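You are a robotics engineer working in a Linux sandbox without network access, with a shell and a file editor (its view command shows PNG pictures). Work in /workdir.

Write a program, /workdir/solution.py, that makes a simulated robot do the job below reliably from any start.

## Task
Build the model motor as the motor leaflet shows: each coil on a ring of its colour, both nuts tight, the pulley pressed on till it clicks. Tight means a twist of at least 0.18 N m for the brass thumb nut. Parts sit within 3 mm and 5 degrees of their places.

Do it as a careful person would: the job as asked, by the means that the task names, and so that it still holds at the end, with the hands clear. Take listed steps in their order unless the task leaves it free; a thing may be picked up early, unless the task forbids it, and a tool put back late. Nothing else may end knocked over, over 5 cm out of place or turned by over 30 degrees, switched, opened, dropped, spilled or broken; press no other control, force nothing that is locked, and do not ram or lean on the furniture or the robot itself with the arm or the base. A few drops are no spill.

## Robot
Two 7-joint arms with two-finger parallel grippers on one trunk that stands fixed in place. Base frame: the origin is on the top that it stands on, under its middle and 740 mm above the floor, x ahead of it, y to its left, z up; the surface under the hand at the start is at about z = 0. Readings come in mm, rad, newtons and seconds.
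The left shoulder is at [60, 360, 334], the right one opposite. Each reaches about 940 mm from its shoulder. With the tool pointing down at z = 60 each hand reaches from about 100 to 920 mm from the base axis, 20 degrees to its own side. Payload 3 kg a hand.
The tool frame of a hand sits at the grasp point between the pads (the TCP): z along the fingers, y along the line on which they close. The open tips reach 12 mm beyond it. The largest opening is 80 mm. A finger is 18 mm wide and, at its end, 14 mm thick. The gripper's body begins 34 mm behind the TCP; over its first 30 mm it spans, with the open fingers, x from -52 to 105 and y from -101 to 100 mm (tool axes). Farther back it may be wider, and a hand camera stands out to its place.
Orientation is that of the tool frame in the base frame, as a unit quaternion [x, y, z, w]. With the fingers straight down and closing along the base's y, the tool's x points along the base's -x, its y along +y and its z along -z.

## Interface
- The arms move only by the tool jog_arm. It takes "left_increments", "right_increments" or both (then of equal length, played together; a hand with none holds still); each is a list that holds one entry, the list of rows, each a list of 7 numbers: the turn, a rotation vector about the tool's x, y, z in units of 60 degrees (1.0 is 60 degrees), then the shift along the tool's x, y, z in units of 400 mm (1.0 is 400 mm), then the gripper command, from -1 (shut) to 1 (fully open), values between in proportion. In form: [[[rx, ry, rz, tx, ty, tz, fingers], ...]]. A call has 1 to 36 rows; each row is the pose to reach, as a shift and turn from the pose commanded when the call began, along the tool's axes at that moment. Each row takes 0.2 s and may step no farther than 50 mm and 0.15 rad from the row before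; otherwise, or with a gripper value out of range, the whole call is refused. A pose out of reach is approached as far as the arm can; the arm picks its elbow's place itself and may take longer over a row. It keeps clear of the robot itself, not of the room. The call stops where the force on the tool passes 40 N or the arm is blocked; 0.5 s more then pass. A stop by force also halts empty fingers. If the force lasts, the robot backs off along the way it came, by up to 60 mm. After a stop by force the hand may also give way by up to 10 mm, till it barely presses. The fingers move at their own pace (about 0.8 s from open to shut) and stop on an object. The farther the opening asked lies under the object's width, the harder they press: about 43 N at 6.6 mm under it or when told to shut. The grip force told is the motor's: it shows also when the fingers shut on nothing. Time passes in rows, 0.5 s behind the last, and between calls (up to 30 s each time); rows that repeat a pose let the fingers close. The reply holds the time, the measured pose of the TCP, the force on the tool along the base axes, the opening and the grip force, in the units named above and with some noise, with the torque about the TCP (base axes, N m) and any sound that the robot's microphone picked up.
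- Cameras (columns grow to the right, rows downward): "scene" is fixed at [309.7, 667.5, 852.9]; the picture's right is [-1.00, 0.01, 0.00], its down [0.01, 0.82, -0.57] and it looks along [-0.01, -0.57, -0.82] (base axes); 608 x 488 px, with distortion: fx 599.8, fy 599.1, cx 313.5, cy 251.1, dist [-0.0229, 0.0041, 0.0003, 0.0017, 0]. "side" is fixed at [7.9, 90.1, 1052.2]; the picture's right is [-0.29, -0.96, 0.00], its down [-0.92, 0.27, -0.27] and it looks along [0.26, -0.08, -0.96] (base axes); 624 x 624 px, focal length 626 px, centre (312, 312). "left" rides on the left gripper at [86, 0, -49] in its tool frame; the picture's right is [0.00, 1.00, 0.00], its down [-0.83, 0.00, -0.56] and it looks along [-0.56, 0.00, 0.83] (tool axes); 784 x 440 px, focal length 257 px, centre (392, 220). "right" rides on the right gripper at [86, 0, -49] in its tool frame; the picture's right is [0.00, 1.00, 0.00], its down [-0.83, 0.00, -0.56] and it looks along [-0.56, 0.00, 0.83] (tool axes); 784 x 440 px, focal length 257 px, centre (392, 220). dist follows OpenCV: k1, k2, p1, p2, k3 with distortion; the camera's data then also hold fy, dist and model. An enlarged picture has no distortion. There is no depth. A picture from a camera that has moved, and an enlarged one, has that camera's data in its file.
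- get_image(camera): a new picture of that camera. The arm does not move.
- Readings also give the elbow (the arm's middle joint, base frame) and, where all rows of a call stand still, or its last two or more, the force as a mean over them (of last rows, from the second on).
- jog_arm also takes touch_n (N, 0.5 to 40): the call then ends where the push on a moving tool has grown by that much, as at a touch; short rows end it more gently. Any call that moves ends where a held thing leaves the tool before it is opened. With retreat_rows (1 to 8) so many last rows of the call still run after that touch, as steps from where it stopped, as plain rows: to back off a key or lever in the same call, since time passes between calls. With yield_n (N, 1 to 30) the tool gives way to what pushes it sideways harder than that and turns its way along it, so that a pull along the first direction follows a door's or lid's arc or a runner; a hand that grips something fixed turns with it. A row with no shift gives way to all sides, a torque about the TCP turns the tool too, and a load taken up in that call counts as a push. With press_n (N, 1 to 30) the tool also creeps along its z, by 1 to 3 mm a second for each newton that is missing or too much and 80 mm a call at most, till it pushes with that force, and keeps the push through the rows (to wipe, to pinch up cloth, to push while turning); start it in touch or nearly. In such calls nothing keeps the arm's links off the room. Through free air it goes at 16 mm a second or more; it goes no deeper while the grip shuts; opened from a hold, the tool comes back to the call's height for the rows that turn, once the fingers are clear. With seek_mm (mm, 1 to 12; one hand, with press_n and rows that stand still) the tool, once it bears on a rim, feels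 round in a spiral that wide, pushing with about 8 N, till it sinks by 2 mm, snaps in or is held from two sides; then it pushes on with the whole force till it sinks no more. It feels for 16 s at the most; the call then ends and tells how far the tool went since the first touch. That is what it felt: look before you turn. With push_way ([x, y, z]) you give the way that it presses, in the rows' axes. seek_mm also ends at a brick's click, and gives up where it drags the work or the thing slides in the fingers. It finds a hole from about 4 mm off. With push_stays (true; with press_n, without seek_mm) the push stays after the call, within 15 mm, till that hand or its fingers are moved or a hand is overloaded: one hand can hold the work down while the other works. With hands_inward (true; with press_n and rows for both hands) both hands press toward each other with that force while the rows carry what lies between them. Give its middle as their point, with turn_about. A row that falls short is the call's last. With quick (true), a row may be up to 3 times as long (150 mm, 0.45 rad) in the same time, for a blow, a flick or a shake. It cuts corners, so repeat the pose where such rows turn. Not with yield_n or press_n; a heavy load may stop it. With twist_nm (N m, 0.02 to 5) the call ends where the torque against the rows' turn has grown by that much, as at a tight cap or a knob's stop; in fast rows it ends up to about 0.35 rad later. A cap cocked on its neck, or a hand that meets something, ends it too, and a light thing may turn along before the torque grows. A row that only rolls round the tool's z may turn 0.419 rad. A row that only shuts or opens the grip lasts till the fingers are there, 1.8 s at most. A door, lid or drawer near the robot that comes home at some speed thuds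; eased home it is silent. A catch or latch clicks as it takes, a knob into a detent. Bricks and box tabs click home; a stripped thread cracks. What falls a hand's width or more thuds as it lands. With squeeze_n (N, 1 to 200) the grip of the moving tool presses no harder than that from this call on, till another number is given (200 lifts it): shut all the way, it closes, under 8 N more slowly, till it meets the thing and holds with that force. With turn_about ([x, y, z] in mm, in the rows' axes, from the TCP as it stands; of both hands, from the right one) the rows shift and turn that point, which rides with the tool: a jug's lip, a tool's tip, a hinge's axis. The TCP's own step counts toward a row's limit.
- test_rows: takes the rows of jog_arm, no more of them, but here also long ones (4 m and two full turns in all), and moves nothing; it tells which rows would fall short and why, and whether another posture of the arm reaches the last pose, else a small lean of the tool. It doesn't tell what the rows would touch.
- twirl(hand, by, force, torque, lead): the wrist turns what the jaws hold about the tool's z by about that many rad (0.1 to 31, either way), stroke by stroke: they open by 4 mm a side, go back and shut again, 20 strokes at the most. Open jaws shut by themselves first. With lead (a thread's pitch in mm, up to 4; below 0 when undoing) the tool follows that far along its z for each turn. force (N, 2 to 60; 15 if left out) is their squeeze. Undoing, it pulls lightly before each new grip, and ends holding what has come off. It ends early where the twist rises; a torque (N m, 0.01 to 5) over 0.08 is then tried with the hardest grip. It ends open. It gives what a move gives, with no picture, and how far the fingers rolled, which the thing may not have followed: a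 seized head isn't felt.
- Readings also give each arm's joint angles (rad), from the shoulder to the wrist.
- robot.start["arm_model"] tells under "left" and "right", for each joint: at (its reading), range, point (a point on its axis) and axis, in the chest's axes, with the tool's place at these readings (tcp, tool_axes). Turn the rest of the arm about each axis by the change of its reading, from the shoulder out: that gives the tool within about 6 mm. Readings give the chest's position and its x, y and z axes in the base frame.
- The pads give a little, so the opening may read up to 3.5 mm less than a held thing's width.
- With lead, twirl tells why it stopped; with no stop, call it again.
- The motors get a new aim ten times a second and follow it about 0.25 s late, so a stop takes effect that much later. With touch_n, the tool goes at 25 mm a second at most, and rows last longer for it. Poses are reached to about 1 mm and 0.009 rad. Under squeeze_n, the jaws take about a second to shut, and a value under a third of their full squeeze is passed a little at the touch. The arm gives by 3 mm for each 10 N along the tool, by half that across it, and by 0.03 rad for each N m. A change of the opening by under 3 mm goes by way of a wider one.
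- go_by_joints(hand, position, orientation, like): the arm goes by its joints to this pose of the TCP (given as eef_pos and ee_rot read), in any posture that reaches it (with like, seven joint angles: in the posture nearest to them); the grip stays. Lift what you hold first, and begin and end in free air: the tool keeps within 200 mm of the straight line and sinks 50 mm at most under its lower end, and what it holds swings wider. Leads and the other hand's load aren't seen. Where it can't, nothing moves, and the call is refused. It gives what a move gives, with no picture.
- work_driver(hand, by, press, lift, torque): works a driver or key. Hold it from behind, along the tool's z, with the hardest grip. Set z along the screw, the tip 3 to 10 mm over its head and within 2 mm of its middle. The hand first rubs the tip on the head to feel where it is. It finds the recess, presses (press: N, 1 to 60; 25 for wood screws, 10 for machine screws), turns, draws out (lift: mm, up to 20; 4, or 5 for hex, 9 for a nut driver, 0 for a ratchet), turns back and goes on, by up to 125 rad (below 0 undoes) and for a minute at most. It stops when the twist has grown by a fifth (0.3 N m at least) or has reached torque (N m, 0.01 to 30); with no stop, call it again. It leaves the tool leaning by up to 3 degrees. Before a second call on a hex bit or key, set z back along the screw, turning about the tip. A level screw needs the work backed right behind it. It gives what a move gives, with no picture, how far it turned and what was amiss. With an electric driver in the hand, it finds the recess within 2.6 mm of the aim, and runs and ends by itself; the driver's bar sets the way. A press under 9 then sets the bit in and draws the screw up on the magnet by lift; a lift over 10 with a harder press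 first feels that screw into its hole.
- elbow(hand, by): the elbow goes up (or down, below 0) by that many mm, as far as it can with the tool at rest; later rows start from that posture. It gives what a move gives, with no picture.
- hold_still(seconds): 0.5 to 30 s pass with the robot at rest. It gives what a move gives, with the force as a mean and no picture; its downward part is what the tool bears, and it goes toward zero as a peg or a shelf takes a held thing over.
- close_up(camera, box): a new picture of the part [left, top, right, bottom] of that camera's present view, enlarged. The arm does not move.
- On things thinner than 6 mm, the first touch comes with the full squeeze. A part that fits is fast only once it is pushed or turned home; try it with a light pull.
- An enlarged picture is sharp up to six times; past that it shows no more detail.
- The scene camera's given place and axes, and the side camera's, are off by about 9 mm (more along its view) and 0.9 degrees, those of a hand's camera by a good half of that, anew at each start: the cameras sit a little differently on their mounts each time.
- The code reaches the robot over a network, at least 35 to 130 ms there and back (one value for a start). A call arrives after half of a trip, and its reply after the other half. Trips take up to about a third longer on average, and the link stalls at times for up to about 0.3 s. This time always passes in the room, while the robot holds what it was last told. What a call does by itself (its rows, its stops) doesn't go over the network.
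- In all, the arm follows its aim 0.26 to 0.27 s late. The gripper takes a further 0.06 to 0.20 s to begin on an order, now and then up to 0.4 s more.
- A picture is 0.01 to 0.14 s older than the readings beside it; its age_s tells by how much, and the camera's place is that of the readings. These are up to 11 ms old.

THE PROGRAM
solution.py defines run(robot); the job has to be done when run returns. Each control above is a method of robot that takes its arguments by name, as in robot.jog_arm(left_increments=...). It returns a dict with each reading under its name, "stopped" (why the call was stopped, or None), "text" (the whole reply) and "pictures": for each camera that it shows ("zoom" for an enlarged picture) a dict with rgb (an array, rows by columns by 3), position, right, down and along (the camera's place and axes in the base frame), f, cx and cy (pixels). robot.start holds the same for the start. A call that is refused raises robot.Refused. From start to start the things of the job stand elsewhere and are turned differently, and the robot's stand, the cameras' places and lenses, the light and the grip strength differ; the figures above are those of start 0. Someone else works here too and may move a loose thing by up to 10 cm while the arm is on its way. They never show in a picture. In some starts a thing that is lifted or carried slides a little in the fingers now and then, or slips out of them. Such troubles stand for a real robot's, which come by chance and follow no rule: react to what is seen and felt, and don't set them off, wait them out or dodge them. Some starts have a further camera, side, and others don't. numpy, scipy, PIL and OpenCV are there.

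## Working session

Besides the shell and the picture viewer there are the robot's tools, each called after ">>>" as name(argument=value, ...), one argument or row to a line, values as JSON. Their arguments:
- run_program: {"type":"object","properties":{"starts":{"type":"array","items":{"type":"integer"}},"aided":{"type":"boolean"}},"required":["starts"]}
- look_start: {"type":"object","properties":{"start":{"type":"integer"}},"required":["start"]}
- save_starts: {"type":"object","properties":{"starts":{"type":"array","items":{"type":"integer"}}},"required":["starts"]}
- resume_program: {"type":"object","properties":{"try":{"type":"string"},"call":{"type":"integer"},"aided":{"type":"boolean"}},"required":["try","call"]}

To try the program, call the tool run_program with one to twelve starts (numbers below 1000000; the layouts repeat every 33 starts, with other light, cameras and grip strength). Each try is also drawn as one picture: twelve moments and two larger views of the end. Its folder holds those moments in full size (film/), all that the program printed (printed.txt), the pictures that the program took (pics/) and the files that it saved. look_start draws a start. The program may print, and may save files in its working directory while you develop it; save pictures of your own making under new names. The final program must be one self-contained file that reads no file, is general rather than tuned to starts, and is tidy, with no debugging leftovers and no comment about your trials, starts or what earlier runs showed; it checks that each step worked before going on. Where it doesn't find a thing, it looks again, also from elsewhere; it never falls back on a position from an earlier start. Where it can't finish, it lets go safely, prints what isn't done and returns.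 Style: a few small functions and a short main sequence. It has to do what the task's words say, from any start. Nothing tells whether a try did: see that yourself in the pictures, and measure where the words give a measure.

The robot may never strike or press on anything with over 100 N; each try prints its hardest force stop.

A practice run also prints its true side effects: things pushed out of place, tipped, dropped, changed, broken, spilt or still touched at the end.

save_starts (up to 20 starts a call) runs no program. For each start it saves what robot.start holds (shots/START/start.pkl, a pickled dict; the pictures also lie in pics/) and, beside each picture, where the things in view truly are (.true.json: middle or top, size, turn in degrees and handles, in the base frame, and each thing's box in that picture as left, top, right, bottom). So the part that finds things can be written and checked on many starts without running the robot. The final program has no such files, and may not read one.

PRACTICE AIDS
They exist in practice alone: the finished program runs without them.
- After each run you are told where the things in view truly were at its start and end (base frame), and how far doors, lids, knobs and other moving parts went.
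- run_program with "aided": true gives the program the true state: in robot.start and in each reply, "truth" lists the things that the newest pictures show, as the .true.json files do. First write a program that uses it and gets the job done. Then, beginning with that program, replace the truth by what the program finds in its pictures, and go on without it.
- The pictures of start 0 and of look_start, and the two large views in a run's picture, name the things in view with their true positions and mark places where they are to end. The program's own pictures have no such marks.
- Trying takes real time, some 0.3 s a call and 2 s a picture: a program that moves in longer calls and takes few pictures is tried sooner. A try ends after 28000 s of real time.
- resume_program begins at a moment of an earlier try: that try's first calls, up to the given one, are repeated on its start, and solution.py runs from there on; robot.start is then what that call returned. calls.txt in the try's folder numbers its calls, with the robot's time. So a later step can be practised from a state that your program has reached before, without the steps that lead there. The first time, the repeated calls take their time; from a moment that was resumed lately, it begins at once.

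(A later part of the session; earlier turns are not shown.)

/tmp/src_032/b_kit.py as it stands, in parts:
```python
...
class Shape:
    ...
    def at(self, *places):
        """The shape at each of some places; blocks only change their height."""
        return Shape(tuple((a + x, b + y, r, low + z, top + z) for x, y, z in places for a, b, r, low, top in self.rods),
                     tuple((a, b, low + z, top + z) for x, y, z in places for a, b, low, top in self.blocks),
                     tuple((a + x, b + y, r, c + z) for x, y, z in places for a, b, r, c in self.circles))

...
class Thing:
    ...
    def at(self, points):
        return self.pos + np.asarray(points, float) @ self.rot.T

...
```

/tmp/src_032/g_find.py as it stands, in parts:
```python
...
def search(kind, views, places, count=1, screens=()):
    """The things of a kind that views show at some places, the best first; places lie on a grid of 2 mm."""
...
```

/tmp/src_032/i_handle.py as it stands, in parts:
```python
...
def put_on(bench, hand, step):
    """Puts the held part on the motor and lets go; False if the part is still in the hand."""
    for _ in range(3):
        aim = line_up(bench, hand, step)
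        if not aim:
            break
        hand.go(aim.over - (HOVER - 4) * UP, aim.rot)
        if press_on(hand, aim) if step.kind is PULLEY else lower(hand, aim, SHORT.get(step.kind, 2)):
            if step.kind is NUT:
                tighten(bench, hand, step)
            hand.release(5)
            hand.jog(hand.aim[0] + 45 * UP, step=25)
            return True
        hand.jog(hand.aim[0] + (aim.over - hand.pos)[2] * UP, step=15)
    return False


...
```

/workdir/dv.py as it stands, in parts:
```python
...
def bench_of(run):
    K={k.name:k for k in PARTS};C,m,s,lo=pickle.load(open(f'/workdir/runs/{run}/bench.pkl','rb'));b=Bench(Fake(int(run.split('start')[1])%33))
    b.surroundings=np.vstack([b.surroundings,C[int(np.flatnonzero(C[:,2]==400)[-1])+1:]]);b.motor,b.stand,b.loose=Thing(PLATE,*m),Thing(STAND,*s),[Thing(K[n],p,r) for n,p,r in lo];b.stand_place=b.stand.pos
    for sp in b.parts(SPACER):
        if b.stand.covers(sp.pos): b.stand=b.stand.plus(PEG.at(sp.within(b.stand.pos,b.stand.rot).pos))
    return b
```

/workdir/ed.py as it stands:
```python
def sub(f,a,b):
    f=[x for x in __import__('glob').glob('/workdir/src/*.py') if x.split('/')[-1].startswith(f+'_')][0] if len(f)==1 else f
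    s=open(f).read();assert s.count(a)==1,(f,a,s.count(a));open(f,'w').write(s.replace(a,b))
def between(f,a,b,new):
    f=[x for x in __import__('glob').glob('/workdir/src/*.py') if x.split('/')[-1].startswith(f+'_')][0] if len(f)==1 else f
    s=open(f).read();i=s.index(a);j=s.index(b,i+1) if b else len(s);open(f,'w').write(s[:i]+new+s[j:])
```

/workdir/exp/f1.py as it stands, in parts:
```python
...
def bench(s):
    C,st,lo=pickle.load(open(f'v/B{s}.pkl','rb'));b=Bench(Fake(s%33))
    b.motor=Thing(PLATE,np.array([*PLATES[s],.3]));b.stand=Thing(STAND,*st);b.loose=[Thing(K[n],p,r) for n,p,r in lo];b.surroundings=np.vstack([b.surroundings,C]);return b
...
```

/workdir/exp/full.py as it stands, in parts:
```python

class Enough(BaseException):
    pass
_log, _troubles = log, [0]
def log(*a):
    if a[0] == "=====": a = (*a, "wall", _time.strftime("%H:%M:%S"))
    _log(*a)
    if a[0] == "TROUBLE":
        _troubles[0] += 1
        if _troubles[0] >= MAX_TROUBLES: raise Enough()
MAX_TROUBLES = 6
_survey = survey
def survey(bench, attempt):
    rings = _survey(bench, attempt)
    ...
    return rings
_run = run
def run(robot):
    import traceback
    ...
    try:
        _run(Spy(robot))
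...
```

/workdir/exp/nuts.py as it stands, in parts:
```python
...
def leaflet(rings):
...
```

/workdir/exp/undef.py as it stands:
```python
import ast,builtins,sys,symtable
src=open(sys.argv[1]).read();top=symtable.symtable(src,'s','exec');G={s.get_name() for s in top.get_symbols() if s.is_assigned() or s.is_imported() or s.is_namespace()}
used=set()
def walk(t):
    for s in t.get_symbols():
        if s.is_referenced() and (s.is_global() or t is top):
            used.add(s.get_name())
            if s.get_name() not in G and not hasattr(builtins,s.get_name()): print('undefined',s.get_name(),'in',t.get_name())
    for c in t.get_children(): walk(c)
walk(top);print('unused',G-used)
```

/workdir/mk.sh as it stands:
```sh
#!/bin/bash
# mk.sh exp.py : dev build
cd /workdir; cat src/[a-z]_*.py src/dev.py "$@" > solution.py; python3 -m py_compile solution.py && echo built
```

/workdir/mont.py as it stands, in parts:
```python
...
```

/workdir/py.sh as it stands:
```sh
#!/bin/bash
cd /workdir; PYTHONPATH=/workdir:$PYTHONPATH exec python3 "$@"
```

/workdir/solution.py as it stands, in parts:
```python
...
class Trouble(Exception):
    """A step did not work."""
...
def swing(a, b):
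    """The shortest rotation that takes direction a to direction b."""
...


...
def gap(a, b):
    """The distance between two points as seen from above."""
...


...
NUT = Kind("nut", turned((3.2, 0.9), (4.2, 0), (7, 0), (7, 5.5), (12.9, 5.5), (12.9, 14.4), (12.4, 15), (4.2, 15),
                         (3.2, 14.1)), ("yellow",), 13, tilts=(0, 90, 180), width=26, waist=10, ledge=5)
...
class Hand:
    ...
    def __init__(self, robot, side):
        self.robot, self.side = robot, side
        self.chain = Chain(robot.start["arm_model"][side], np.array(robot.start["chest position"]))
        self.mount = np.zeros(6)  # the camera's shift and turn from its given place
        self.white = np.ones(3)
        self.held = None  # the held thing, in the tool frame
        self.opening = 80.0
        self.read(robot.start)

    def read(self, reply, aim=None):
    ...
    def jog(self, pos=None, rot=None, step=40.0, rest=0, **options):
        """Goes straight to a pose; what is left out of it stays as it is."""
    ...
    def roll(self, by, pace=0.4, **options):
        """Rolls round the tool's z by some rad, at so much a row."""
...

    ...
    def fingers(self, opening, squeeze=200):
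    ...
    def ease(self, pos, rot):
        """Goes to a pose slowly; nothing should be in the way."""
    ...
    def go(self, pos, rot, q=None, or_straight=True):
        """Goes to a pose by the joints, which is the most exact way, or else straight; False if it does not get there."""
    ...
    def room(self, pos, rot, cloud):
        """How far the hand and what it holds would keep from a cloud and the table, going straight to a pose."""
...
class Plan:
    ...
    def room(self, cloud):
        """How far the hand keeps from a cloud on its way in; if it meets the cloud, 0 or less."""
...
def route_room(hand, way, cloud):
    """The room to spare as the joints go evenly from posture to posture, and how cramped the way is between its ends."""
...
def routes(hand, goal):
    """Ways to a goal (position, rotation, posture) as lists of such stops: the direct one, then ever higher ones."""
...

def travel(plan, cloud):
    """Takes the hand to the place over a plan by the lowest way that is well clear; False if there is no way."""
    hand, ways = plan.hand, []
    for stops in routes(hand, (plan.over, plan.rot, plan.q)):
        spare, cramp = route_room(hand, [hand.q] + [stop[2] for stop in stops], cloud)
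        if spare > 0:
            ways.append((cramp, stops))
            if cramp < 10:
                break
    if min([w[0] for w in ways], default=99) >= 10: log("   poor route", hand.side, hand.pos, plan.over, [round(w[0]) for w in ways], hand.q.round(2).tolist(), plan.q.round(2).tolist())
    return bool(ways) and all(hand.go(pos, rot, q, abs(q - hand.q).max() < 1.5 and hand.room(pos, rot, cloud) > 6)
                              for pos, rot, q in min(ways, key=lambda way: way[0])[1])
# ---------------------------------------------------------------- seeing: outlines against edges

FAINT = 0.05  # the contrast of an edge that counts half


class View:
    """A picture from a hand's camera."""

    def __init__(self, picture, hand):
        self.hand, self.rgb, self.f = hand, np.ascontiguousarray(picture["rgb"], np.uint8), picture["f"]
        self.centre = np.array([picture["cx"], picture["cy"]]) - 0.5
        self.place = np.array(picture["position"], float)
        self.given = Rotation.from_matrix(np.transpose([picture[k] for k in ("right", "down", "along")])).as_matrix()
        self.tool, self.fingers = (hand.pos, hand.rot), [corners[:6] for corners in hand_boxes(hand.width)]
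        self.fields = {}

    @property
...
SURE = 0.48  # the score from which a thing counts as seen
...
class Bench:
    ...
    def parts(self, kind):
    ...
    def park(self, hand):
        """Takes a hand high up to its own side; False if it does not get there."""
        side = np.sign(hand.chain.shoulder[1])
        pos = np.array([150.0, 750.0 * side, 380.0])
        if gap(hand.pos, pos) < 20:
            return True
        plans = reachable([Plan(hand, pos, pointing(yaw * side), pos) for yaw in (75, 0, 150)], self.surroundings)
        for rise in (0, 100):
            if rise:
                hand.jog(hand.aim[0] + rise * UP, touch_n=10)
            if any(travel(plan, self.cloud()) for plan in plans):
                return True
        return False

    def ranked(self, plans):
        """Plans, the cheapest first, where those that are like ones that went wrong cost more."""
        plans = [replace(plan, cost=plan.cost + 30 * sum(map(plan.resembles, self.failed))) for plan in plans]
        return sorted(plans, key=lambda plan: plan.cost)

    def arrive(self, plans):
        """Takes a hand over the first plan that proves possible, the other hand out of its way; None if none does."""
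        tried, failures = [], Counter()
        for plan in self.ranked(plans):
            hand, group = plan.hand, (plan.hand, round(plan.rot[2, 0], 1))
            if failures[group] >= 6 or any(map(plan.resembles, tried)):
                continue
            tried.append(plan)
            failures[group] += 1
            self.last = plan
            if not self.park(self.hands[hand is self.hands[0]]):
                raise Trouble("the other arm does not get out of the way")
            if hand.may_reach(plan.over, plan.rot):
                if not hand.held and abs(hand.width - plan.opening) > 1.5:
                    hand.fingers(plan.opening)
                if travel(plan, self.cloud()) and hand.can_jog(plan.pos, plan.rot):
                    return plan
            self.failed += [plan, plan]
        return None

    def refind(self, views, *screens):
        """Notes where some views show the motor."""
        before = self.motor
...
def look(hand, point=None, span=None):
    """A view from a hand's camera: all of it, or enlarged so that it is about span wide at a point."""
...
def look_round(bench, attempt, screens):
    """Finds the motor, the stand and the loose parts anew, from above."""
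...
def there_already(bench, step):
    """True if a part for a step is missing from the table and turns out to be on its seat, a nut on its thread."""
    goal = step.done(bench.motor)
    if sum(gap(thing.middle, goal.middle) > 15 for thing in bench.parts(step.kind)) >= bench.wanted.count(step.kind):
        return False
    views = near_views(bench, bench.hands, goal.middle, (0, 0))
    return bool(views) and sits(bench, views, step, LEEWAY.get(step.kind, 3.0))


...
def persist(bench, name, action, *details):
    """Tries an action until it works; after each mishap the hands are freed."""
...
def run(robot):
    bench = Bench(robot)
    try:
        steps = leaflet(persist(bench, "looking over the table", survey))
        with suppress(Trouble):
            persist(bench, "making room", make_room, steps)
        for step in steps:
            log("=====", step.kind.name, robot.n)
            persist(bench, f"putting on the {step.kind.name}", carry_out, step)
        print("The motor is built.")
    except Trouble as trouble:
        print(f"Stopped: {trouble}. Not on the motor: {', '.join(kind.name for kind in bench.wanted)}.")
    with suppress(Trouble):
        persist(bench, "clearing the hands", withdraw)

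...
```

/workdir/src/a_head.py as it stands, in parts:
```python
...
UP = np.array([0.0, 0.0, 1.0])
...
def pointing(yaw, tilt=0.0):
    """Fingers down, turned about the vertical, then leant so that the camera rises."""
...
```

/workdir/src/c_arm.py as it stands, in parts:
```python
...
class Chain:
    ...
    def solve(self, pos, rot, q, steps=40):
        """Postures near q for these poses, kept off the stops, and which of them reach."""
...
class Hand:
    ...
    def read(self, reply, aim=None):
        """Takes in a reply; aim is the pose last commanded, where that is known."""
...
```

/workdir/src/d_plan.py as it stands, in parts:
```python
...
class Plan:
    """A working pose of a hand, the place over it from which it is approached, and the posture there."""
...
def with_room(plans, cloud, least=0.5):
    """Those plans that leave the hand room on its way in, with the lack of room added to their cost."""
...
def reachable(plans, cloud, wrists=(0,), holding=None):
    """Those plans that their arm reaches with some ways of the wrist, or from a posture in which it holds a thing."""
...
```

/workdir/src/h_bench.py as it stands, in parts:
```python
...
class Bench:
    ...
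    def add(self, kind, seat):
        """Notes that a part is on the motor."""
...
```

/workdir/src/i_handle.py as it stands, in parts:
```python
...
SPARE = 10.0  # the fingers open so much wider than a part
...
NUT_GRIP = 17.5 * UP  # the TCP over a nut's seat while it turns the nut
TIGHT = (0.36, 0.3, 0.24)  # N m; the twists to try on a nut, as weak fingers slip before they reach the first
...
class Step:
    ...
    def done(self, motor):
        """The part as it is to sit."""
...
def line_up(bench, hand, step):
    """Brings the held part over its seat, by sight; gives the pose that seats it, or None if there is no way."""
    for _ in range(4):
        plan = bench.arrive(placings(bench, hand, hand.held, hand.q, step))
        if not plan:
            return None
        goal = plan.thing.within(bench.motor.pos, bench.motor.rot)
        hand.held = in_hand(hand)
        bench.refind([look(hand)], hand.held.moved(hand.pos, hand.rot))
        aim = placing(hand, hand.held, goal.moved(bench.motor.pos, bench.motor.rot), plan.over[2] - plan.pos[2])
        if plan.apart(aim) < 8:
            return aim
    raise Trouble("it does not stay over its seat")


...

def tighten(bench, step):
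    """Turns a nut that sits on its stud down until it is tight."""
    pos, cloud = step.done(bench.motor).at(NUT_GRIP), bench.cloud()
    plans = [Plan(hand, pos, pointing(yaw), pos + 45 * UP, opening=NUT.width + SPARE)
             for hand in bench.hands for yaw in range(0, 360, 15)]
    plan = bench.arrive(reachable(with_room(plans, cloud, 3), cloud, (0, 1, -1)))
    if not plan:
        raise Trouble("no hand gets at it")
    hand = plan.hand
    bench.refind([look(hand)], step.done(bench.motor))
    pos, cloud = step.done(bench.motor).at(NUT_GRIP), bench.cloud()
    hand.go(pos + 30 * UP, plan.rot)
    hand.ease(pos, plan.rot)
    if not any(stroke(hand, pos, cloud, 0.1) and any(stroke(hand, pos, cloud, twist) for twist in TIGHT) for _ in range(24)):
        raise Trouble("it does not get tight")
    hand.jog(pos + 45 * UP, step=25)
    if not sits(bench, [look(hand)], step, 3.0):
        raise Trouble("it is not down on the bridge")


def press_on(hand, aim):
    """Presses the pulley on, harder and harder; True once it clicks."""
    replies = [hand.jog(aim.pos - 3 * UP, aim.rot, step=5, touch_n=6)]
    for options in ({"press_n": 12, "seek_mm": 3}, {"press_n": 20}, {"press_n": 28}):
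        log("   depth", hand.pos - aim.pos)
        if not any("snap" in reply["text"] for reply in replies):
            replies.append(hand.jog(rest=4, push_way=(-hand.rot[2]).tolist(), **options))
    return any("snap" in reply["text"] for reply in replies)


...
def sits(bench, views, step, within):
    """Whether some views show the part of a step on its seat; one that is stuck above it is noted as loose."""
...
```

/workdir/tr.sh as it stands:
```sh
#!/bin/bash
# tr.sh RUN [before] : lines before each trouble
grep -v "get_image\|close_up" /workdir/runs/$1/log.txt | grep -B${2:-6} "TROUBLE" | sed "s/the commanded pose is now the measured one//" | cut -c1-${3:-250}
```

View /workdir/runs/034_start247/film.png

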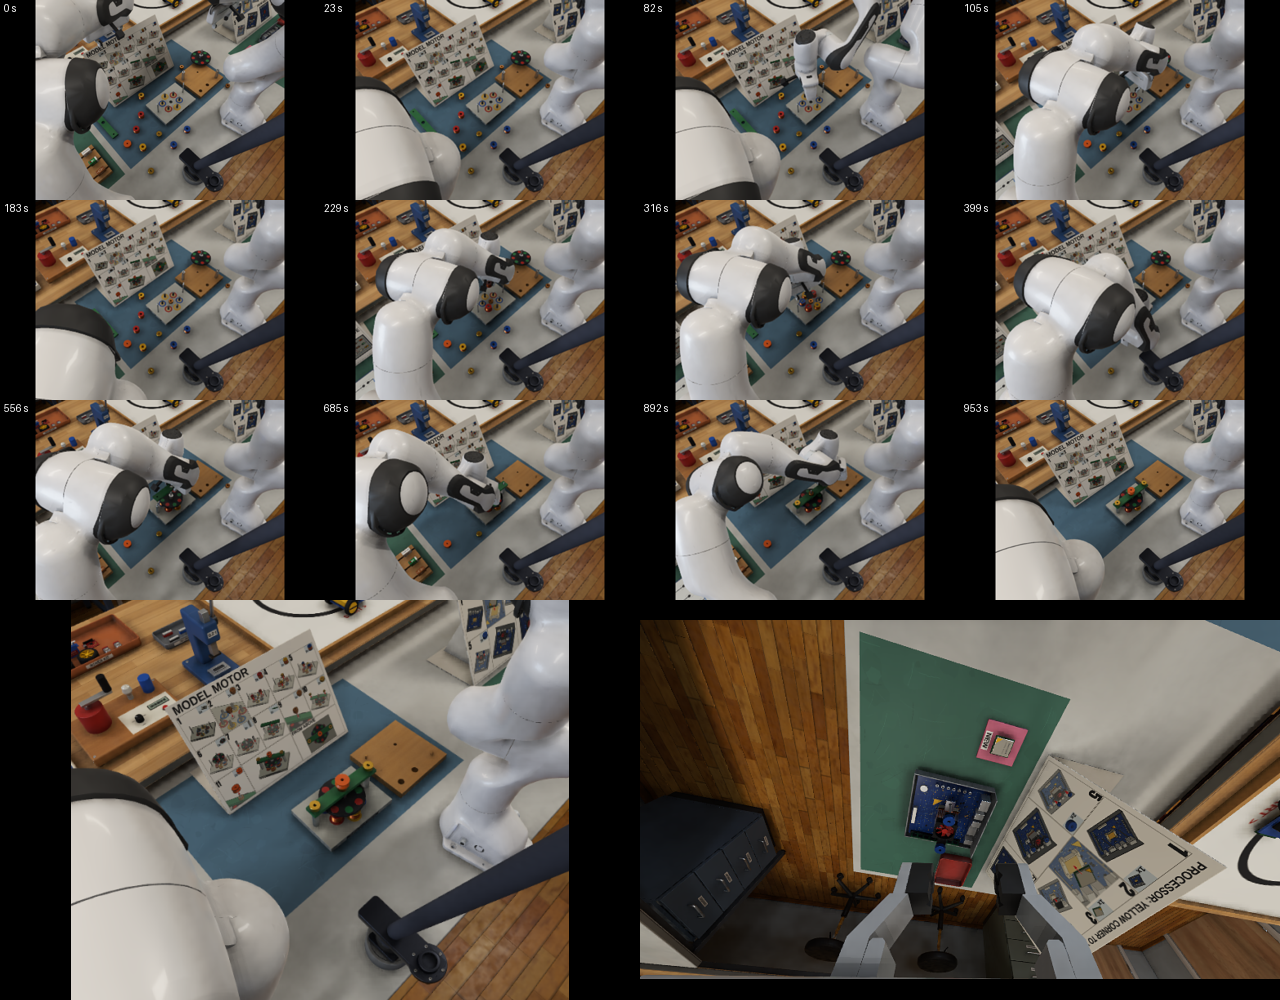

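```bash
cd /workdir; grep -B14 "TROUBLE no hand" runs/034_start187/log.txt | grep -v "get_image\|close_up" | cut -c1-260; for s in 184 248 246 247 245; do grep -B1 "twist_nm': 0.[23]" runs/034_start$s/log.txt | grep -o "T-\?[0-9.]* w[0-9.]* g[0-9.]*\|stopped in row [0-9]*" | tr '\n' '|'; echo; done
```

```text
   in hand [1.2 0.1 0.2] [0.1 0.8 0. ] [0.72, 0.56, 0.58] at [-8.1  0.1 18.1]
   motor [ 265.6 -420.2   -0. ] [-1.2 -1.1  0. ] -0.27 0.77
  #959 t1234.9 go_by_joints r   -> [266.8, -506.5, 123.4] F[0.1, -0.1, -0.8] T0.02 w24.6 g34.4 dq 0.08 
  #960 t1236.0 jog_arm r [-9.8 -0.  17.5] {'touch_n': 5} -> [266.6, -506.2, 118.8] F[-0.3, -0.3, -0.2] T0.03 w24.6 g35.0  ['stopped in row 3 (right hand): TOUCH']
   depth [-0.1 -0.   9.1]
  #961 t1241.4 jog_arm r [0. 0. 0.] {'press_n': 12, 'seek_mm': 3, 'push_way': [-0.48961630587517563, -0.002180250728833835, 0.871935272556344]} -> [266.6, -507.2, 115.8] F[0.0, -0.3, 1.5] T0.02 w24.6 g34.7  ['the right tool went since the first touch: [0.0, 0.
   SEEK depth [-0.1 -1.   6.1]
  #962 t1242.6 jog_arm r [0. 0. 0.] {'squeeze_n': 200} -> [266.6, -507.2, 115.8] F[0.6, 0.4, 0.3] T0.01 w31.3 g0.1  
  #963 t1243.6 jog_arm r [ 22.    0.1 -39.2]  -> [267.0, -506.9, 161.2] F[0.6, -0.2, 0.5] T0.0 w31.3 g0.1  
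   motor [ 265.7 -420.     0. ] [0.1 0.2 0. ] -0.12 0.78
   sits [-0.  -1.   6.3] 2.0 0.63 0.75
TROUBLE no hand gets at it 
T0.1 w24.8 g21.3|T0.21 w25.1 g20.7|T0.08 w25.2 g20.9|T0.07 w25.2 g20.6|T0.03 w25.2 g21.3|T-0.09 w24.9 g20.6|stopped in row 13|T-0.03 w24.9 g20.6|T0.17 w24.9 g20.8|T0.05 w24.8 g20.9|T0.06 w25.1 g21.0|T-0.04 w24.8 g21.1|T-0.04 w25.0 g20.8|stopped in row 2|
T0.0 w25.0 g25.3|T0.19 w25.4 g24.8|T0.08 w25.0 g25.1|T0.11 w25.2 g25.1|T-0.01 w24.6 g25.0|T0.04 w24.8 g25.3|stopped in row 3|T0.07 w25.3 g25.4|T0.27 w25.0 g25.3|T0.0 w24.9 g25.5|T0.11 w25.0 g25.2|T0.1 w24.9 g25.0|T0.06 w24.7 g25.7|stopped in row 14|
T0.02 w24.8 g34.8|T0.18 w24.7 g35.0|T0.02 w24.4 g34.7|T-0.03 w24.4 g35.2|stopped in row 3|T-0.03 w24.9 g35.0|T-0.1 w24.8 g34.8|stopped in row 11|
T-0.04 w25.0 g28.2|T-0.05 w25.0 g28.5|T0.11 w24.9 g27.6|T-0.05 w24.9 g27.8|stopped in row 3|T0.03 w24.9 g27.6|T0.18 w25.1 g27.5|T-0.01 w25.1 g28.4|T0.03 w24.8 g27.7|stopped in row 9|
T0.02 w24.9 g38.9|T-0.06 w24.7 g39.3|stopped in row 12|T0.03 w25.1 g39.1|T-0.01 w24.8 g38.9|stopped in row 18|
```

```bash
cd /workdir; ./tr.sh 034_start187 7 210 | sed 's/go_by_joints/go/;s/jog_arm/jog/' | head -34; echo; ./tr.sh 034_start184 9 230 | sed 's/go_by_joints/go/;s/jog_arm/jog/' | head -12
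```

```text
   poor route left [ 309.  -419.9   89.8] [150. 750. 380.] [] [0.87, 1.3, 0.76, 0.87, -0.62, 1.01, -0.71] [-1.3, -0.49, -0.04, 2.43, -0.02, 1.19, -0.02]
   poor route left [ 309.  -419.9   89.8] [150. 750. 380.] [] [0.87, 1.3, 0.76, 0.87, -0.62, 1.01, -0.71] [-1.4, -0.49, 0.05, 2.43, 0.03, 1.19, -1.37]
   poor route left [ 309.  -419.9   89.8] [150. 750. 380.] [] [0.87, 1.3, 0.76, 0.87, -0.62, 1.01, -0.71] [-1.45, -0.49, 0.1, 2.43, 0.05, 1.19, 1.23]
  #123 t166.3 jog l [-23.6  -0.8 -97.2] {'touch_n': 10} -> [309.2, -418.8, 144.8] F[0.3, 0.8, 0.3] T0.0 w35.0 g0.0  ['left hand out of reach, approached as far as the arm can: row 2 (row 2: the arm would me
   poor route left [ 309.2 -418.8  144.8] [150. 750. 380.] [] [0.71, 1.53, 1.47, 0.86, -1.34, 1.32, -0.56] [-1.3, -0.49, -0.04, 2.43, -0.02, 1.19, -0.02]
   poor route left [ 309.2 -418.8  144.8] [150. 750. 380.] [] [0.71, 1.53, 1.47, 0.86, -1.34, 1.32, -0.56] [-1.4, -0.49, 0.05, 2.43, 0.03, 1.19, -1.37]
   poor route left [ 309.2 -418.8  144.8] [150. 750. 380.] [] [0.71, 1.53, 1.47, 0.86, -1.34, 1.32, -0.56] [-1.45, -0.49, 0.1, 2.43, 0.05, 1.19, 1.23]
TROUBLE the other arm does not get out of the way 
--
  #268 t345.6 jog l [ 0.  0. 50.] {'touch_n': 8} -> [506.9, -112.4, 63.6] F[0.8, 0.3, -0.4] T0.0 w39.6 g0.1  
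   close look blue coil [-0.9  0.1 -0. ] 0 0.88
  #270 t346.8 go l   -> [505.6, -112.1, 49.1] F[-0.4, 1.0, 0.5] T-0.01 w39.6 g0.0 dq 0.03 
  #271 t348.4 jog l [ 0.  0. 25.] {'touch_n': 8} -> [504.8, -111.7, 23.5] F[0.0, -0.2, -0.3] T-0.03 w39.6 g0.0  
  #272 t349.6 jog l [0. 0. 0.] {'squeeze_n': 200} -> [504.9, -111.6, 23.6] F[-0.2, 0.1, -0.3] T-0.02 w28.8 g34.7  
  #273 t350.9 jog l [  0.   0. -15.] {'touch_n': 8} -> [505.4, -111.9, 38.8] F[0.0, 0.2, -0.2] T0.01 w27.0 g0.2  
  #274 t352.1 jog l [  0.   0. -75.]  -> [506.3, -112.7, 69.7] F[0.0, -1.3, 0.3] T-0.02 w0.1 g27.2  ['stopped in row 3 (left hand): the held thing left the tool; ']
TROUBLE it slipped out of the fingers 
--
  #409 t511.4 go r   -> [188.6, -208.0, 73.6] F[-0.4, 0.0, -0.6] T0.0 w28.8 g35.0 dq 0.02 
  #410 t512.8 go r   -> [370.3, -207.6, 73.8] F[0.3, 0.0, -0.7] T0.0 w28.7 g35.2 dq 0.05 
  #411 t514.5 go r   -> [370.0, -184.9, 83.0] F[0.0, -0.3, -1.4] T-0.01 w28.7 g35.0 dq 0.01 
  #412 t516.0 go r   -> [370.2, -162.0, 91.6] F[0.0, 0.0, 0.0] T-0.04 w28.7 g34.6 dq 0.01 
  #413 t517.3 go r   -> [370.0, -139.2, 99.8] F[-0.1, -0.5, -0.4] T0.0 w28.7 g35.6 dq 0.03 
  #414 t518.9 go r   -> [370.2, -116.4, 109.0] F[-1.2, 0.1, -0.4] T0.03 w28.7 g35.0 dq 0.02 
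  #415 t520.1 go r   -> [266.1, -116.5, 109.2] F[-0.7, 1.3, 0.3] T-0.01 w0.0 g23.9 dq 0.03 
TROUBLE it slipped out of the fingers 
--
  #490 t598.1 go l   -> [387.4, -96.0, 419.8] F[0.4, -0.1, 0.5] T0.01 w40.1 g0.0 dq 0.05 
  #491 t599.7 go l   -> [387.3, -95.0, 107.3] F[-0.7, 0.7, -0.9] T-0.04 w40.1 g0.2 dq 0.05 
   plan left  tilt -30 cost 224 open 40.0 [385.8 -95.3  14.9] wrist 0
  #493 t602.4 jog l [25.   0.  43.3] {'touch_n': 8} -> [387.1, -96.3, 57.6] F[-0.7, 1.1, 0.4] T0.0 w40.1 g0.2  
   close look blue coil [-3.  -1.7  0. ] 90 0.86
  #495 t603.5 go l   -> [384.2, -97.6, 42.4] F[0.2, 0.0, -0.3] T0.0 w40.1 g0.1 dq 0.03 
  #496 t605.1 jog l [12.5  0.  21.7] {'touch_n': 8} -> [383.8, -97.8, 24.2] F[0.0, 0.1, -0.5] T-0.03 w40.1 g0.2  ['stopped in row 3 (left hand): TOUCH']

   poor route left [202.  382.1  66. ] [466.1 494.5 103.4] [] [-0.66, 0.23, 0.29, 2.83, 0.1, 1.09, 0.09] [-0.46, 0.56, -0.07, 1.99, 0.46, 1.55, 0.26]
   poor route left [202.  382.1  66. ] [ 497.5 -166.9  103.4] [] [-0.66, 0.23, 0.29, 2.83, 0.1, 1.09, 0.09] [0.61, 1.0, 0.06, 1.24, 0.86, 1.48, 0.83]
   poor route left [202.  382.1  66. ] [ 496.1 -165.5  103.4] [] [-0.66, 0.23, 0.29, 2.83, 0.1, 1.09, 0.09] [-0.01, 0.99, 0.84, 1.77, 0.58, 0.65, 1.11]
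   poor route left [202.  382.1  66. ] [ 493.1 -109.5  106.7] [] [-0.66, 0.23, 0.29, 2.83, 0.1, 1.09, 0.09] [0.95, 0.64, 0.06, 1.83, -1.12, 1.02, -0.82]
   poor route left [202.  382.1  66. ] [ 495.4 -108.9  106.7] [] [-0.66, 0.23, 0.29, 2.83, 0.1, 1.09, 0.09] [0.64, 1.03, 0.04, 1.09, 0.45, 1.72, 0.58]
   poor route left [202.  382.1  66. ] [464.8 -50.  106.7] [] [-0.66, 0.23, 0.29, 2.83, 0.1, 1.09, 0.09] [0.97, 0.94, -0.18, 1.24, -0.04, 1.79, -0.24]
   poor route left [202.  382.1  66. ] [464.1 -50.1 106.7] [] [-0.66, 0.23, 0.29, 2.83, 0.1, 1.09, 0.09] [1.07, 0.81, -0.16, 1.49, -0.35, 1.56, -0.51]
   poor route left [202.  382.1  66. ] [ 494.1 -167.6  106.7] [] [-0.66, 0.23, 0.29, 2.83, 0.1, 1.09, 0.09] [0.61, 0.64, 0.27, 1.88, 1.56, 0.4, 0.92]
   poor route left [202.  382.1  66. ] [463.5 -50.  106.7] [] [-0.66, 0.23, 0.29, 2.83, 0.1, 1.09, 0.09] [1.14, 0.64, -0.15, 1.81, -0.68, 1.23, -0.69]
TROUBLE there is nowhere to put it down 
--
   poor route left [359.3 228.9  92.3] [ 81.8 502.4 116.2] [821, 821, 1819, 1211, 1652, 5437, 2197] [0.23, 0.25, -0.06, 2.51, 0.56, 1.16, 0.26] [-0.45, 0.15, -1.21, 2.84, -2.79, -0.54, -0.17]
```

```bash
cd /workdir; cat > exp/p8.py <<'E'
from dv import *
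b=bench_of('028_start187');steps=leaflet(['yellow','blue','red']*2)
b.loose=[]
for s in steps[:13]: b.add(s.kind,s.seat)
cloud=b.cloud()
for step in steps[12:14]:
  pos=step.done(b.motor).at(NUT_GRIP)
  for rise in (45,30,20):
    plans=[Plan(h,pos,pointing(yaw),pos+rise*UP,opening=36) for h in b.hands for yaw in range(0,360,15)]
    W=with_room(plans,cloud,3);R=reachable(W,cloud,(0,1,-1))
    print(pos,rise,len(W),[(p.hand.side[0],round(p.cost),round(np.degrees(np.arctan2(p.rot[1,0],p.rot[0,0])))) for p in R]);print([p.q.round(2) for p in R[:2]])
h=b.hands[1];print(h.chain.low,h.chain.high)
for z in (107,120,137,152):
  out=[]
  for r in range(200,340,10):
    pos=np.array([[60+r*.8,-360-r*.6,z]]*24,float);rot=np.array([pointing(y) for y in range(0,360,15)])
    row=''
    for w in((0,),(1,-1)):
        seeds,own=h.chain.seeds(pos,w,h.q);q,g=h.chain.solve(pos[own],rot[own],seeds);row+=f"{len(set(own[g]))}/"
    out.append(f"{r}:{row}")
  print(z,*out)
E
OMP_NUM_THREADS=1 ./py.sh exp/p8.py;  grep -A12 "===== nut 828" runs/034_start187/log.txt | head -0; grep "stroke" runs/034_start187/log.txt | head -3
```

```text
[ 265.2  -334.73  107.61] 45 16 [('l', 18, 30), ('l', 18, 15), ('l', 18, -15), ('l', 18, 0), ('l', 19, -30), ('r', 47, 165)]
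[array([ 1.11,  0.75,  0.23,  1.44, -0.19,  0.97, -1.24]), array([ 1.08,  0.76,  0.26,  1.44, -0.21,  0.97, -1.48])]
[ 265.2  -334.73  107.61] 30 16 [('l', 17, 30), ('l', 17, 15), ('l', 17, -15), ('l', 17, 0), ('l', 18, -30), ('r', 41, 30), ('r', 41, 15), ('r', 41, 30), ('r', 41, 165), ('r', 41, 15), ('r', 41, -15), ('r', 41, -15), ('r', 41, 0), ('r', 41, 0), ('r', 41, -150), ('r', 42, 150), ('r', 42, -30), ('r', 43, -30), ('r', 44, 150), ('r', 45, 165)]
[array([ 1.11,  0.78,  0.22,  1.44, -0.19,  0.95, -1.23]), array([ 1.09,  0.78,  0.25,  1.44, -0.22,  0.95, -1.48])]
[ 265.2  -334.73  107.61] 20 16 [('l', 16, 30), ('l', 16, 15), ('l', 17, 0), ('l', 17, -15), ('l', 18, 150), ('l', 18, -30), ('r', 40, 15), ('r', 40, 30), ('r', 40, -15), ('r', 40, 165), ('r', 40, 15), ('r', 40, 30), ('r', 40, -15), ('r', 40, 0), ('r', 40, 0), ('r', 40, -150), ('r', 41, 150), ('r', 41, -30), ('r', 41, -30), ('r', 42, 150), ('r', 43, 165)]
[array([ 1.11,  0.79,  0.22,  1.44, -0.19,  0.93, -1.23]), array([ 1.09,  0.8 ,  0.25,  1.44, -0.22,  0.94, -1.48])]
[ 265.32 -504.73  107.61] 45 48 []
[]
[ 265.32 -504.73  107.61] 30 48 [('r', 40, -15), ('r', 40, 0), ('r', 40, 15), ('r', 40, 75), ('r', 40, 30), ('r', 40, 45), ('r', 40, 45), ('r', 40, 30), ('r', 40, 90), ('r', 40, 15), ('r', 40, 60), ('r', 40, 0), ('r', 40, -15), ('r', 40, -30), ('r', 40, -60), ('r', 41, -75), ('r', 41, 105), ('r', 41, -90), ('r', 43, 120), ('r', 44, -105), ('r', 46, 135), ('r', 48, -120)]
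[array([ 0.83,  0.31, -1.63,  2.7 , -2.53, -0.55, -1.09]), array([ 0.83,  0.31, -1.63,  2.7 , -2.53, -0.55, -1.35])]
[ 265.32 -504.73  107.61] 20 48 [('r', 38, -90), ('r', 38, 90), ('r', 39, 90), ('r', 39, 0), ('r', 39, -15), ('r', 39, 15), ('r', 39, -30), ('r', 39, 30), ('r', 39, -45), ('r', 39, -75), ('r', 39, -60), ('r', 39, 45), ('r', 39, -105), ('r', 39, 60), ('r', 39, -120), ('r', 39, 75), ('r', 39, -135), ('r', 39, 30), ('r', 39, 15), ('r', 39, 45), ('r', 39, 0), ('r', 39, 75), ('r', 39, 60), ('r', 39, -15), ('r', 39, 105), ('r', 39, -30), ('r', 39, 120), ('r', 39, 135), ('r', 39, -45), ('r', 39, 150), ('r', 39, -60), ('r', 39, -150), ('r', 39, 165), ('r', 39, -75), ('r', 39, 180), ('r', 39, -165), ('r', 40, 105), ('r', 40, -90), ('r', 41, 120), ('r', 42, -105), ('r', 45, 135), ('r', 46, -120)]
[array([ 0.74,  0.31, -1.55,  2.71, -2.48, -0.53,  0.16]), array([-1.97,  0.31,  1.55,  2.71,  2.48, -0.52, -1.4 ])]
[-2.86 -1.73 -2.86  0.1  -2.86 -0.58 -3.65] [2.86 1.73 2.86 3.04 2.86 3.12 2.08]
107 200:0/24/ 210:0/24/ 220:0/24/ 230:0/24/ 240:0/24/ 250:0/24/ 260:0/24/ 270:21/24/ 280:24/24/ 290:24/24/ 300:24/24/ 310:24/22/ 320:24/19/ 330:24/8/
120 200:0/6/ 210:0/3/ 220:0/24/ 230:0/24/ 240:0/24/ 250:0/24/ 260:0/24/ 270:17/24/ 280:24/23/ 290:24/20/ 300:24/15/ 310:24/6/ 320:24/4/ 330:24/2/
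137 200:0/12/ 210:0/2/ 220:0/2/ 230:0/2/ 240:0/20/ 250:0/18/ 260:0/12/ 270:11/6/ 280:24/4/ 290:24/2/ 300:24/2/ 310:24/0/ 320:24/0/ 330:24/0/
152 200:0/21/ 210:0/13/ 220:0/0/ 230:0/2/ 240:0/0/ 250:0/0/ 260:0/1/ 270:12/0/ 280:24/0/ 290:24/0/ 300:24/0/ 310:24/0/ 320:24/0/ 330:24/0/
   stroke 0.1 4.6 None [-0.2  2.  -1.1]
   stroke 0.1 4.6 None [ 0.3  2.3 -1.3]
   stroke 0.1 4.6 None [ 0.3  3.4 -0.9]
```

```bash
cd /workdir; f(){ grep -v '^  #' runs/$1/log.txt | grep -v "in hand\|motor \[\|depth\|stroke" | grep -B$2 -A$3 "TROUBLE $4" | cut -c1-130; echo; }; f 034_start184 3 3 "it is no"; f 034_start245 2 3; f 034_start246 4 9 "no hand"; f 034_start248 6 3 "it is no";  grep -h "poor route" runs/034_start24*/log.txt | cut -c1-120 | head
```

```text
   poor route left [359.3 228.9  92.3] [ 81.8 502.4 116.2] [821, 821, 1819, 1211, 1652, 5437, 2197] [0.23, 0.25, -0.06, 2.51, 0.56
   plan left  tilt -15 cost 88 open 40.0 [ 82.  501.7  12. ] wrist -1
   close look yellow coil [ -0.1 -13.    3. ] 90 0.05
TROUBLE it is no longer where it was 
   poor route left [ 82.1 503.2 125.2] [360.  576.1 391.3] [424, 424, 424, 424, 424, 424, 424, 424, 424, 424, 1041, 983] [-0.31, 0
   plan left  tilt 30 cost 52 open 40.0 [ -1.3 541.3  12. ] wrist 0
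   close look yellow coil [-0.8  0.6 -0. ] 0 0.91

   plan left  tilt 0 cost 12 open 42.0 [467.9 173.    5. ] wrist 0
   close look bridge [ 1.2  0.7 -0. ] 0 0.12
TROUBLE it is no longer where it was 
   plan left  tilt 0 cost 12 open 42.0 [494.  234.7   5. ] wrist 0
   close look bridge [ 0.6 -0.5 -0. ] 0 0.8
   sits [ 0.2 -0.5 -0.3] 0.4 0.78 0.78

===== bush 571 wall 04:35:13
   plan left  tilt -15 cost 208 open 34.0 [ 154.1 -153.2   10.9] wrist 0
   close look bush [-0.9  0.2  0. ] 63 0.82
TROUBLE it slipped out of the fingers 
TROUBLE no hand gets at it 
   plan left  tilt 0 cost 19 open 34.0 [436.2  48.9   9. ] wrist 0
   close look bush [4.5 0.4 2.7] 90 0.48
   plan left  tilt 30 cost 299 open 34.0 [440.8  49.3  11.7] wrist 0
   close look bush [-4.7  4.8 -0.8] 63 0.52
   plan right  tilt -15 cost 210 open 34.0 [436.   54.1  10.9] wrist 0
   close look bush [-0.1  0.8  0. ] 63 0.73
   close look bush [ 3.4 -0.1  0. ] 180 0.76
   plan right  tilt -30 cost 487 open 34.0 [498.3 250.4   9. ] wrist 0
   close look bush [ 0.1 -0.2  0. ] 180 0.66

===== bridge 467 wall 04:30:12
   plan left  tilt 0 cost 12 open 42.0 [423.9  52.8   5. ] wrist 0
   close look bridge [ 0.5 -0.2 -0. ] 0 0.82
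TROUBLE it slipped out of the fingers 
   plan left  tilt 15 cost 14 open 42.0 [422.5  54.1   5. ] wrist 0
   close look bridge [-1.   1.4 -0. ] 0 0.25
TROUBLE it is no longer where it was 
   plan left  tilt 0 cost 12 open 42.0 [454.5  93.6   5. ] wrist 0
   close look bridge [ 0.4  0.4 -0. ] 0 0.82
   sits [-0.1  0.4  0.1] 0.5 0.73 0.72

   poor route right [ 150.5 -750.1  380. ] [ 64.8 110.9 116.2] [274, 128, 352, 463] [-1.3, -0.49, -0.04, 2.43, -0.02, 1.
   poor route right [ 66.9 111.9 114.8] [ 336.7 -209.3   94.3] [67, 24, 55, 135, 356, 443] [1.04, 0.26, 0.46, 2.39, 0.16
   poor route left [ 317.8 -255.8  151.8] [612.7  51.6 105.7] [133, 212, 161, 161, 269, 269] [1.08, 0.57, 0.1, 1.74, -0.
   poor route left [614.8  51.3 105.5] [ 314.9 -168.8  156.3] [389, 696, 138, 149, 171, 171, 248, 248] [0.28, 0.53, 0.21
```

```bash
cd /workdir; cat > exp/p9.py <<'E'
import glob,re,numpy as np
for f in sorted(glob.glob('runs/0[23]*/log.txt')):
    if int(f[5:8])<25 or not glob.glob(f[:-7]+'bench.pkl'): pass
    L=open(f).read().split('\n');motor=None;step='';last=[]
    for i,l in enumerate(L):
        m=re.match(r'   motor \[(.*?)\]',l)
        if m: motor=np.array(m[1].split(),float)
        if l.startswith('====='): step=l.split()[1]
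        m=re.search(r't([\d.]+) (\w+) \w .*-> \[(.*?)\] F.* w([\d.]+) g([\d.]+)',l)
        if m: last=(last+[(float(m[1]),m[2][:3],np.array(m[3].split(','),float),float(m[4]),float(m[5]))])[-12:]
        if 'TROUBLE it slipped' in l and int(f[5:8])>=25:
            t0=[x[0] for x in last if x[3]>5 and x[4]<2 and x[0]<last[-2][0]]
            a,b=last[-2],last[-1]
            print(f[5:17],step,b[1],a[2].round(),b[2].round(),'since grip',round(b[0]-t0[-1],1) if t0 else '>','to motor',None if motor is None else [round(np.linalg.norm((x[2]-motor)[:2])) for x in(a,b)])
E
python3 exp/p9.py
```

```text
025_start133 bridge go_ [464. 281. 108.] [415. 146. 125.] since grip 6.9 to motor [292, 154]
025_start138 bridge go_ [437. 286. 106.] [379. 120. 130.] since grip 7.4 to motor [286, 113]
028_start185 bush go_ [470. 350. 111.] [389. 104. 146.] since grip 5.9 to motor [358, 106]
028_start187 bush go_ [499. -85. 199.] [ 435. -250.  200.] since grip 7.5 to motor None
028_start187 bush go_ [ 368. -417.  199.] [ 401. -334.  176.] since grip 16.2 to motor None
028_start187 bush go_ [ 479. -183.  260.] [499. -81. 260.] since grip 11.7 to motor None
029_start200 bush jog [ 173. -250.   38.] [ 173. -250.   39.] since grip 3.0 to motor None
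029_start200 rotor jog [ 386. -357.  104.] [ 384. -358.  179.] since grip 3.9 to motor [297, 298]
029_start208 blue jog [190.  93.  39.] [191.  92. 114.] since grip 3.7 to motor [128, 126]
029_start211 blue go_ [370. 113. 116.] [372. -18.  96.] since grip 7.0 to motor [192, 78]
032_start187 red jog [501. -86.  41.] [501. -88. 117.] since grip 3.7 to motor [409, 407]
032_start187 red go_ [ 502. -145.  116.] [ 502. -144.  261.] since grip 5.6 to motor [363, 363]
032_start200 bush jog [ 174. -250.   37.] [ 174. -250.  114.] since grip 3.9 to motor None
032_start200 blue jog [109. -28.  42.] [109. -27. 115.] since grip 3.9 to motor [210, 210]
032_start208 bridge jog [442. 321.  32.] [443. 321. 107.] since grip 5.0 to motor [272, 272]
034_start187 blue jog [ 505. -112.   39.] [ 506. -113.   70.] since grip 3.7 to motor [391, 390]
034_start187 blue go_ [ 370. -116.  109.] [ 266. -116.  109.] since grip 42.9 to motor [321, 303]
034_start246 bush jog [ 150. -154.   36.] [ 149. -154.  112.] since grip 3.8 to motor None
034_start246 bridge jog [501. 260.  28.] [502. 260.  29.] since grip 4.0 to motor [380, 380]
034_start246 bush go_ [401. -53. 199.] [433.  49. 199.] since grip 20.7 to motor [88, 169]
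034_start246 bush jog [498. 250.  31.] [499. 250.  57.] since grip 3.6 to motor [370, 370]
034_start247 blue jog [143. -19.  41.] [142. -20. 116.] since grip 3.7 to motor [229, 228]
034_start248 spacer jog [ 235. -482.   85.] [ 236. -484.  116.] since grip 3.7 to motor [320, 321]
034_start248 bridge jog [424.  54.  31.] [425.  53.  61.] since grip 3.3 to motor [249, 248]
```

```bash
cd /workdir; cat > /tmp/e5.py <<'E'
from ed import *
sub('c','''        self.opening = 80.0
''','''        self.opening = 80.0
        self.trail = []  # the stops by which it came
''')
between('d','''def travel(plan, cloud):''','','''def travel(plan, cloud):
    """Takes the hand to the place over a plan by the lowest way that is well clear; False if there is no way."""
    hand, ways = plan.hand, []
    for stops in routes(hand, (plan.over, plan.rot, plan.q)):
        spare, cramp = route_room(hand, [hand.q] + [stop[2] for stop in stops], cloud)
        if spare > 0:
            ways.append((cramp, stops))
            if cramp < 10:
                break
    if min([w[0] for w in ways], default=99) >= 10: log("   poor route", hand.side, hand.pos, plan.over, [round(w[0]) for w in ways], hand.q.round(2).tolist(), plan.q.round(2).tolist())
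    for pos, rot, q in min(ways, key=lambda way: way[0])[1] if ways else ():
        here = hand.pos, hand.rot, hand.q
        if not hand.go(pos, rot, q, abs(q - hand.q).max() < 1.5 and hand.room(pos, rot, cloud) > 6):
            return False
        if np.linalg.norm(pos - here[0]) > 20:
            hand.trail.append(here)
    return bool(ways)


def retreat(hand, cloud):
    """Takes a hand that is low down one stop back along the way that it came; False if it does not go."""
    if hand.pos[2] > 210 or not hand.trail:
        return False
    pos, rot, q = hand.trail.pop()
    straight = hand.room(pos, rot, cloud) > 1
    log("   RETREAT", hand.side, hand.pos, pos, straight)
    return (straight or route_room(hand, [hand.q, q], cloud)[0] > 0) and hand.go(pos, rot, q, straight)
''')
between('h','''        for rise in (0, 100):''','''    def ranked(''','''        for _ in range(4):
            if any(travel(plan, self.cloud()) for plan in plans):
                return True
            if not retreat(hand, self.cloud()):
                hand.jog(hand.aim[0] + 40 * UP, touch_n=10)
        return False

''')
sub('h','''    def arrive(self, plans):
        """Takes a hand over the first plan that proves possible, the other hand out of its way; None if none does."""
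''','''    def arrive(self, plans, retreats=2):
        """Takes a hand over the first plan that proves possible, the other hand out of its way; None if none does."""
''')
sub('h','''            self.failed += [plan, plan]
        return None
''','''            self.failed += [plan, plan]
        if retreats and tried and retreat(tried[-1].hand, self.cloud()):
            return self.arrive(plans, retreats - 1)
        return None
''')
between('i','''def tighten(bench, step):''','''def press_on(''','''def tighten(bench, attempt, step):
    """Turns a nut that sits on its stud down until it is tight."""
    if attempt:
        look_round(bench, attempt, [])
    pos, cloud = step.done(bench.motor).at(NUT_GRIP), bench.cloud()
    plans = [Plan(hand, pos, pointing(yaw), pos + 25 * UP, opening=NUT.width + SPARE)
             for hand in bench.hands for yaw in range(0, 360, 15)]
    plan = bench.arrive(reachable(with_room(plans, cloud, 3), cloud, (0, 1, -1)))
    if not plan:
        raise Trouble("no hand gets at it")
    hand = plan.hand
    bench.refind([look(hand)])
    pos, cloud = step.done(bench.motor).at(NUT_GRIP), bench.cloud()
    hand.go(pos + 25 * UP, plan.rot)
    hand.ease(pos, plan.rot)
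    if not any(stroke(hand, pos, cloud, 0.1) and any(stroke(hand, pos, cloud, twist) for twist in TIGHT) for _ in range(24)):
        raise Trouble("it does not get tight")
    hand.jog(pos + 25 * UP, step=15)
    if not sits(bench, [look(hand)], step, 3.0):
        raise Trouble("it is not down on the bridge")


''')
sub('j','''    if step.kind is NUT:
        tighten(bench, step)
''','')
sub('j','''carry_out, step)
''','''carry_out, step)
            if step.kind is NUT:
                persist(bench, "tightening the nut", tighten, step)
''')
sub('j','''    """True if a part for a step is missing from the table and turns out to be on its seat, a nut on its thread."""
    goal = step.done(bench.motor)
    if sum(gap(thing.middle, goal.middle) > 15 for thing in bench.parts(step.kind)) >= bench.wanted.count(step.kind):
        return False
''','''    """True if a part for a step is missing from the table and turns out to be on its seat, a nut on its thread."""
    goal = step.done(bench.motor)
    elsewhere = sum(gap(thing.middle, goal.middle) > 15 and thing.score > SURE + 0.06 for thing in bench.parts(step.kind))
    if elsewhere >= bench.wanted.count(step.kind):
        return False
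''')
E
./py.sh /tmp/e5.py; cat > exp/measure.py <<'E'

_stroke = stroke
_measured = []
def stroke(hand, pos, cloud, twist):
    met = _stroke(hand, pos, cloud, twist)
    if met and twist in TIGHT and not _measured:
        _measured.append(1)
        hand.roll(-0.9); hand.go(pos, swing(hand.rot[:, 2], -UP) @ hand.rot); hand.fingers(0); out = []
        for k in range(16):
            hand.roll(0.04, 0.03)
            r = hand.read(hand.robot.hold_still(seconds=0.8)); out.append(r[hand.side + "_wrist_torque"][2])
        log("   STATIC", r[hand.side + "_grip_force"], out)
        hand.fingers(NUT.width + SPARE)
    return met
E
./mk.sh exp/full.py exp/measure.py; python3 exp/undef.py solution.py; sed -n '/^def free_roll/,/^def stroke/p' src/i_handle.py
```

```text
built
unused set()
def free_roll(hand, cloud, way):
    """How far a hand can roll one way (1 or -1) where it is, in rad."""
    chain, boxes, by = hand.chain, hand_boxes(NUT.width + SPARE), 0.0
    sense = way * np.sign(chain.axes[6] @ chain.tool[:, 2])
    left = (chain.high[6] - hand.q[6] if sense > 0 else hand.q[6] - chain.low[6]) - 0.6
    while by < left and clearance(hand.pos, hand.rot @ spin(way * (by + 0.2) * UP), boxes, cloud) > 3:
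        by += 0.2
    return way * by


def stroke(hand, pos, cloud, twist):
```

```bash
cd /workdir; sed -i 's/def free_roll(hand, cloud, way):/def free_roll(hand, pos, cloud, way):/; s/one way (1 or -1) where it is, in rad/one way (1 or -1) about a place, in rad/; s/while by < left and clearance(hand.pos, hand.rot/while by < left and clearance(pos, hand.rot/; s/free_roll(hand, cloud, /free_roll(hand, pos, cloud, /' src/i_handle.py; grep -n free_roll src/i_handle.py; ./mk.sh exp/full.py exp/measure.py
```

```text
276:def free_roll(hand, pos, cloud, way):
288:    hand.roll(free_roll(hand, pos, cloud, -1))
294:    by = free_roll(hand, pos, cloud, 1)
built
```

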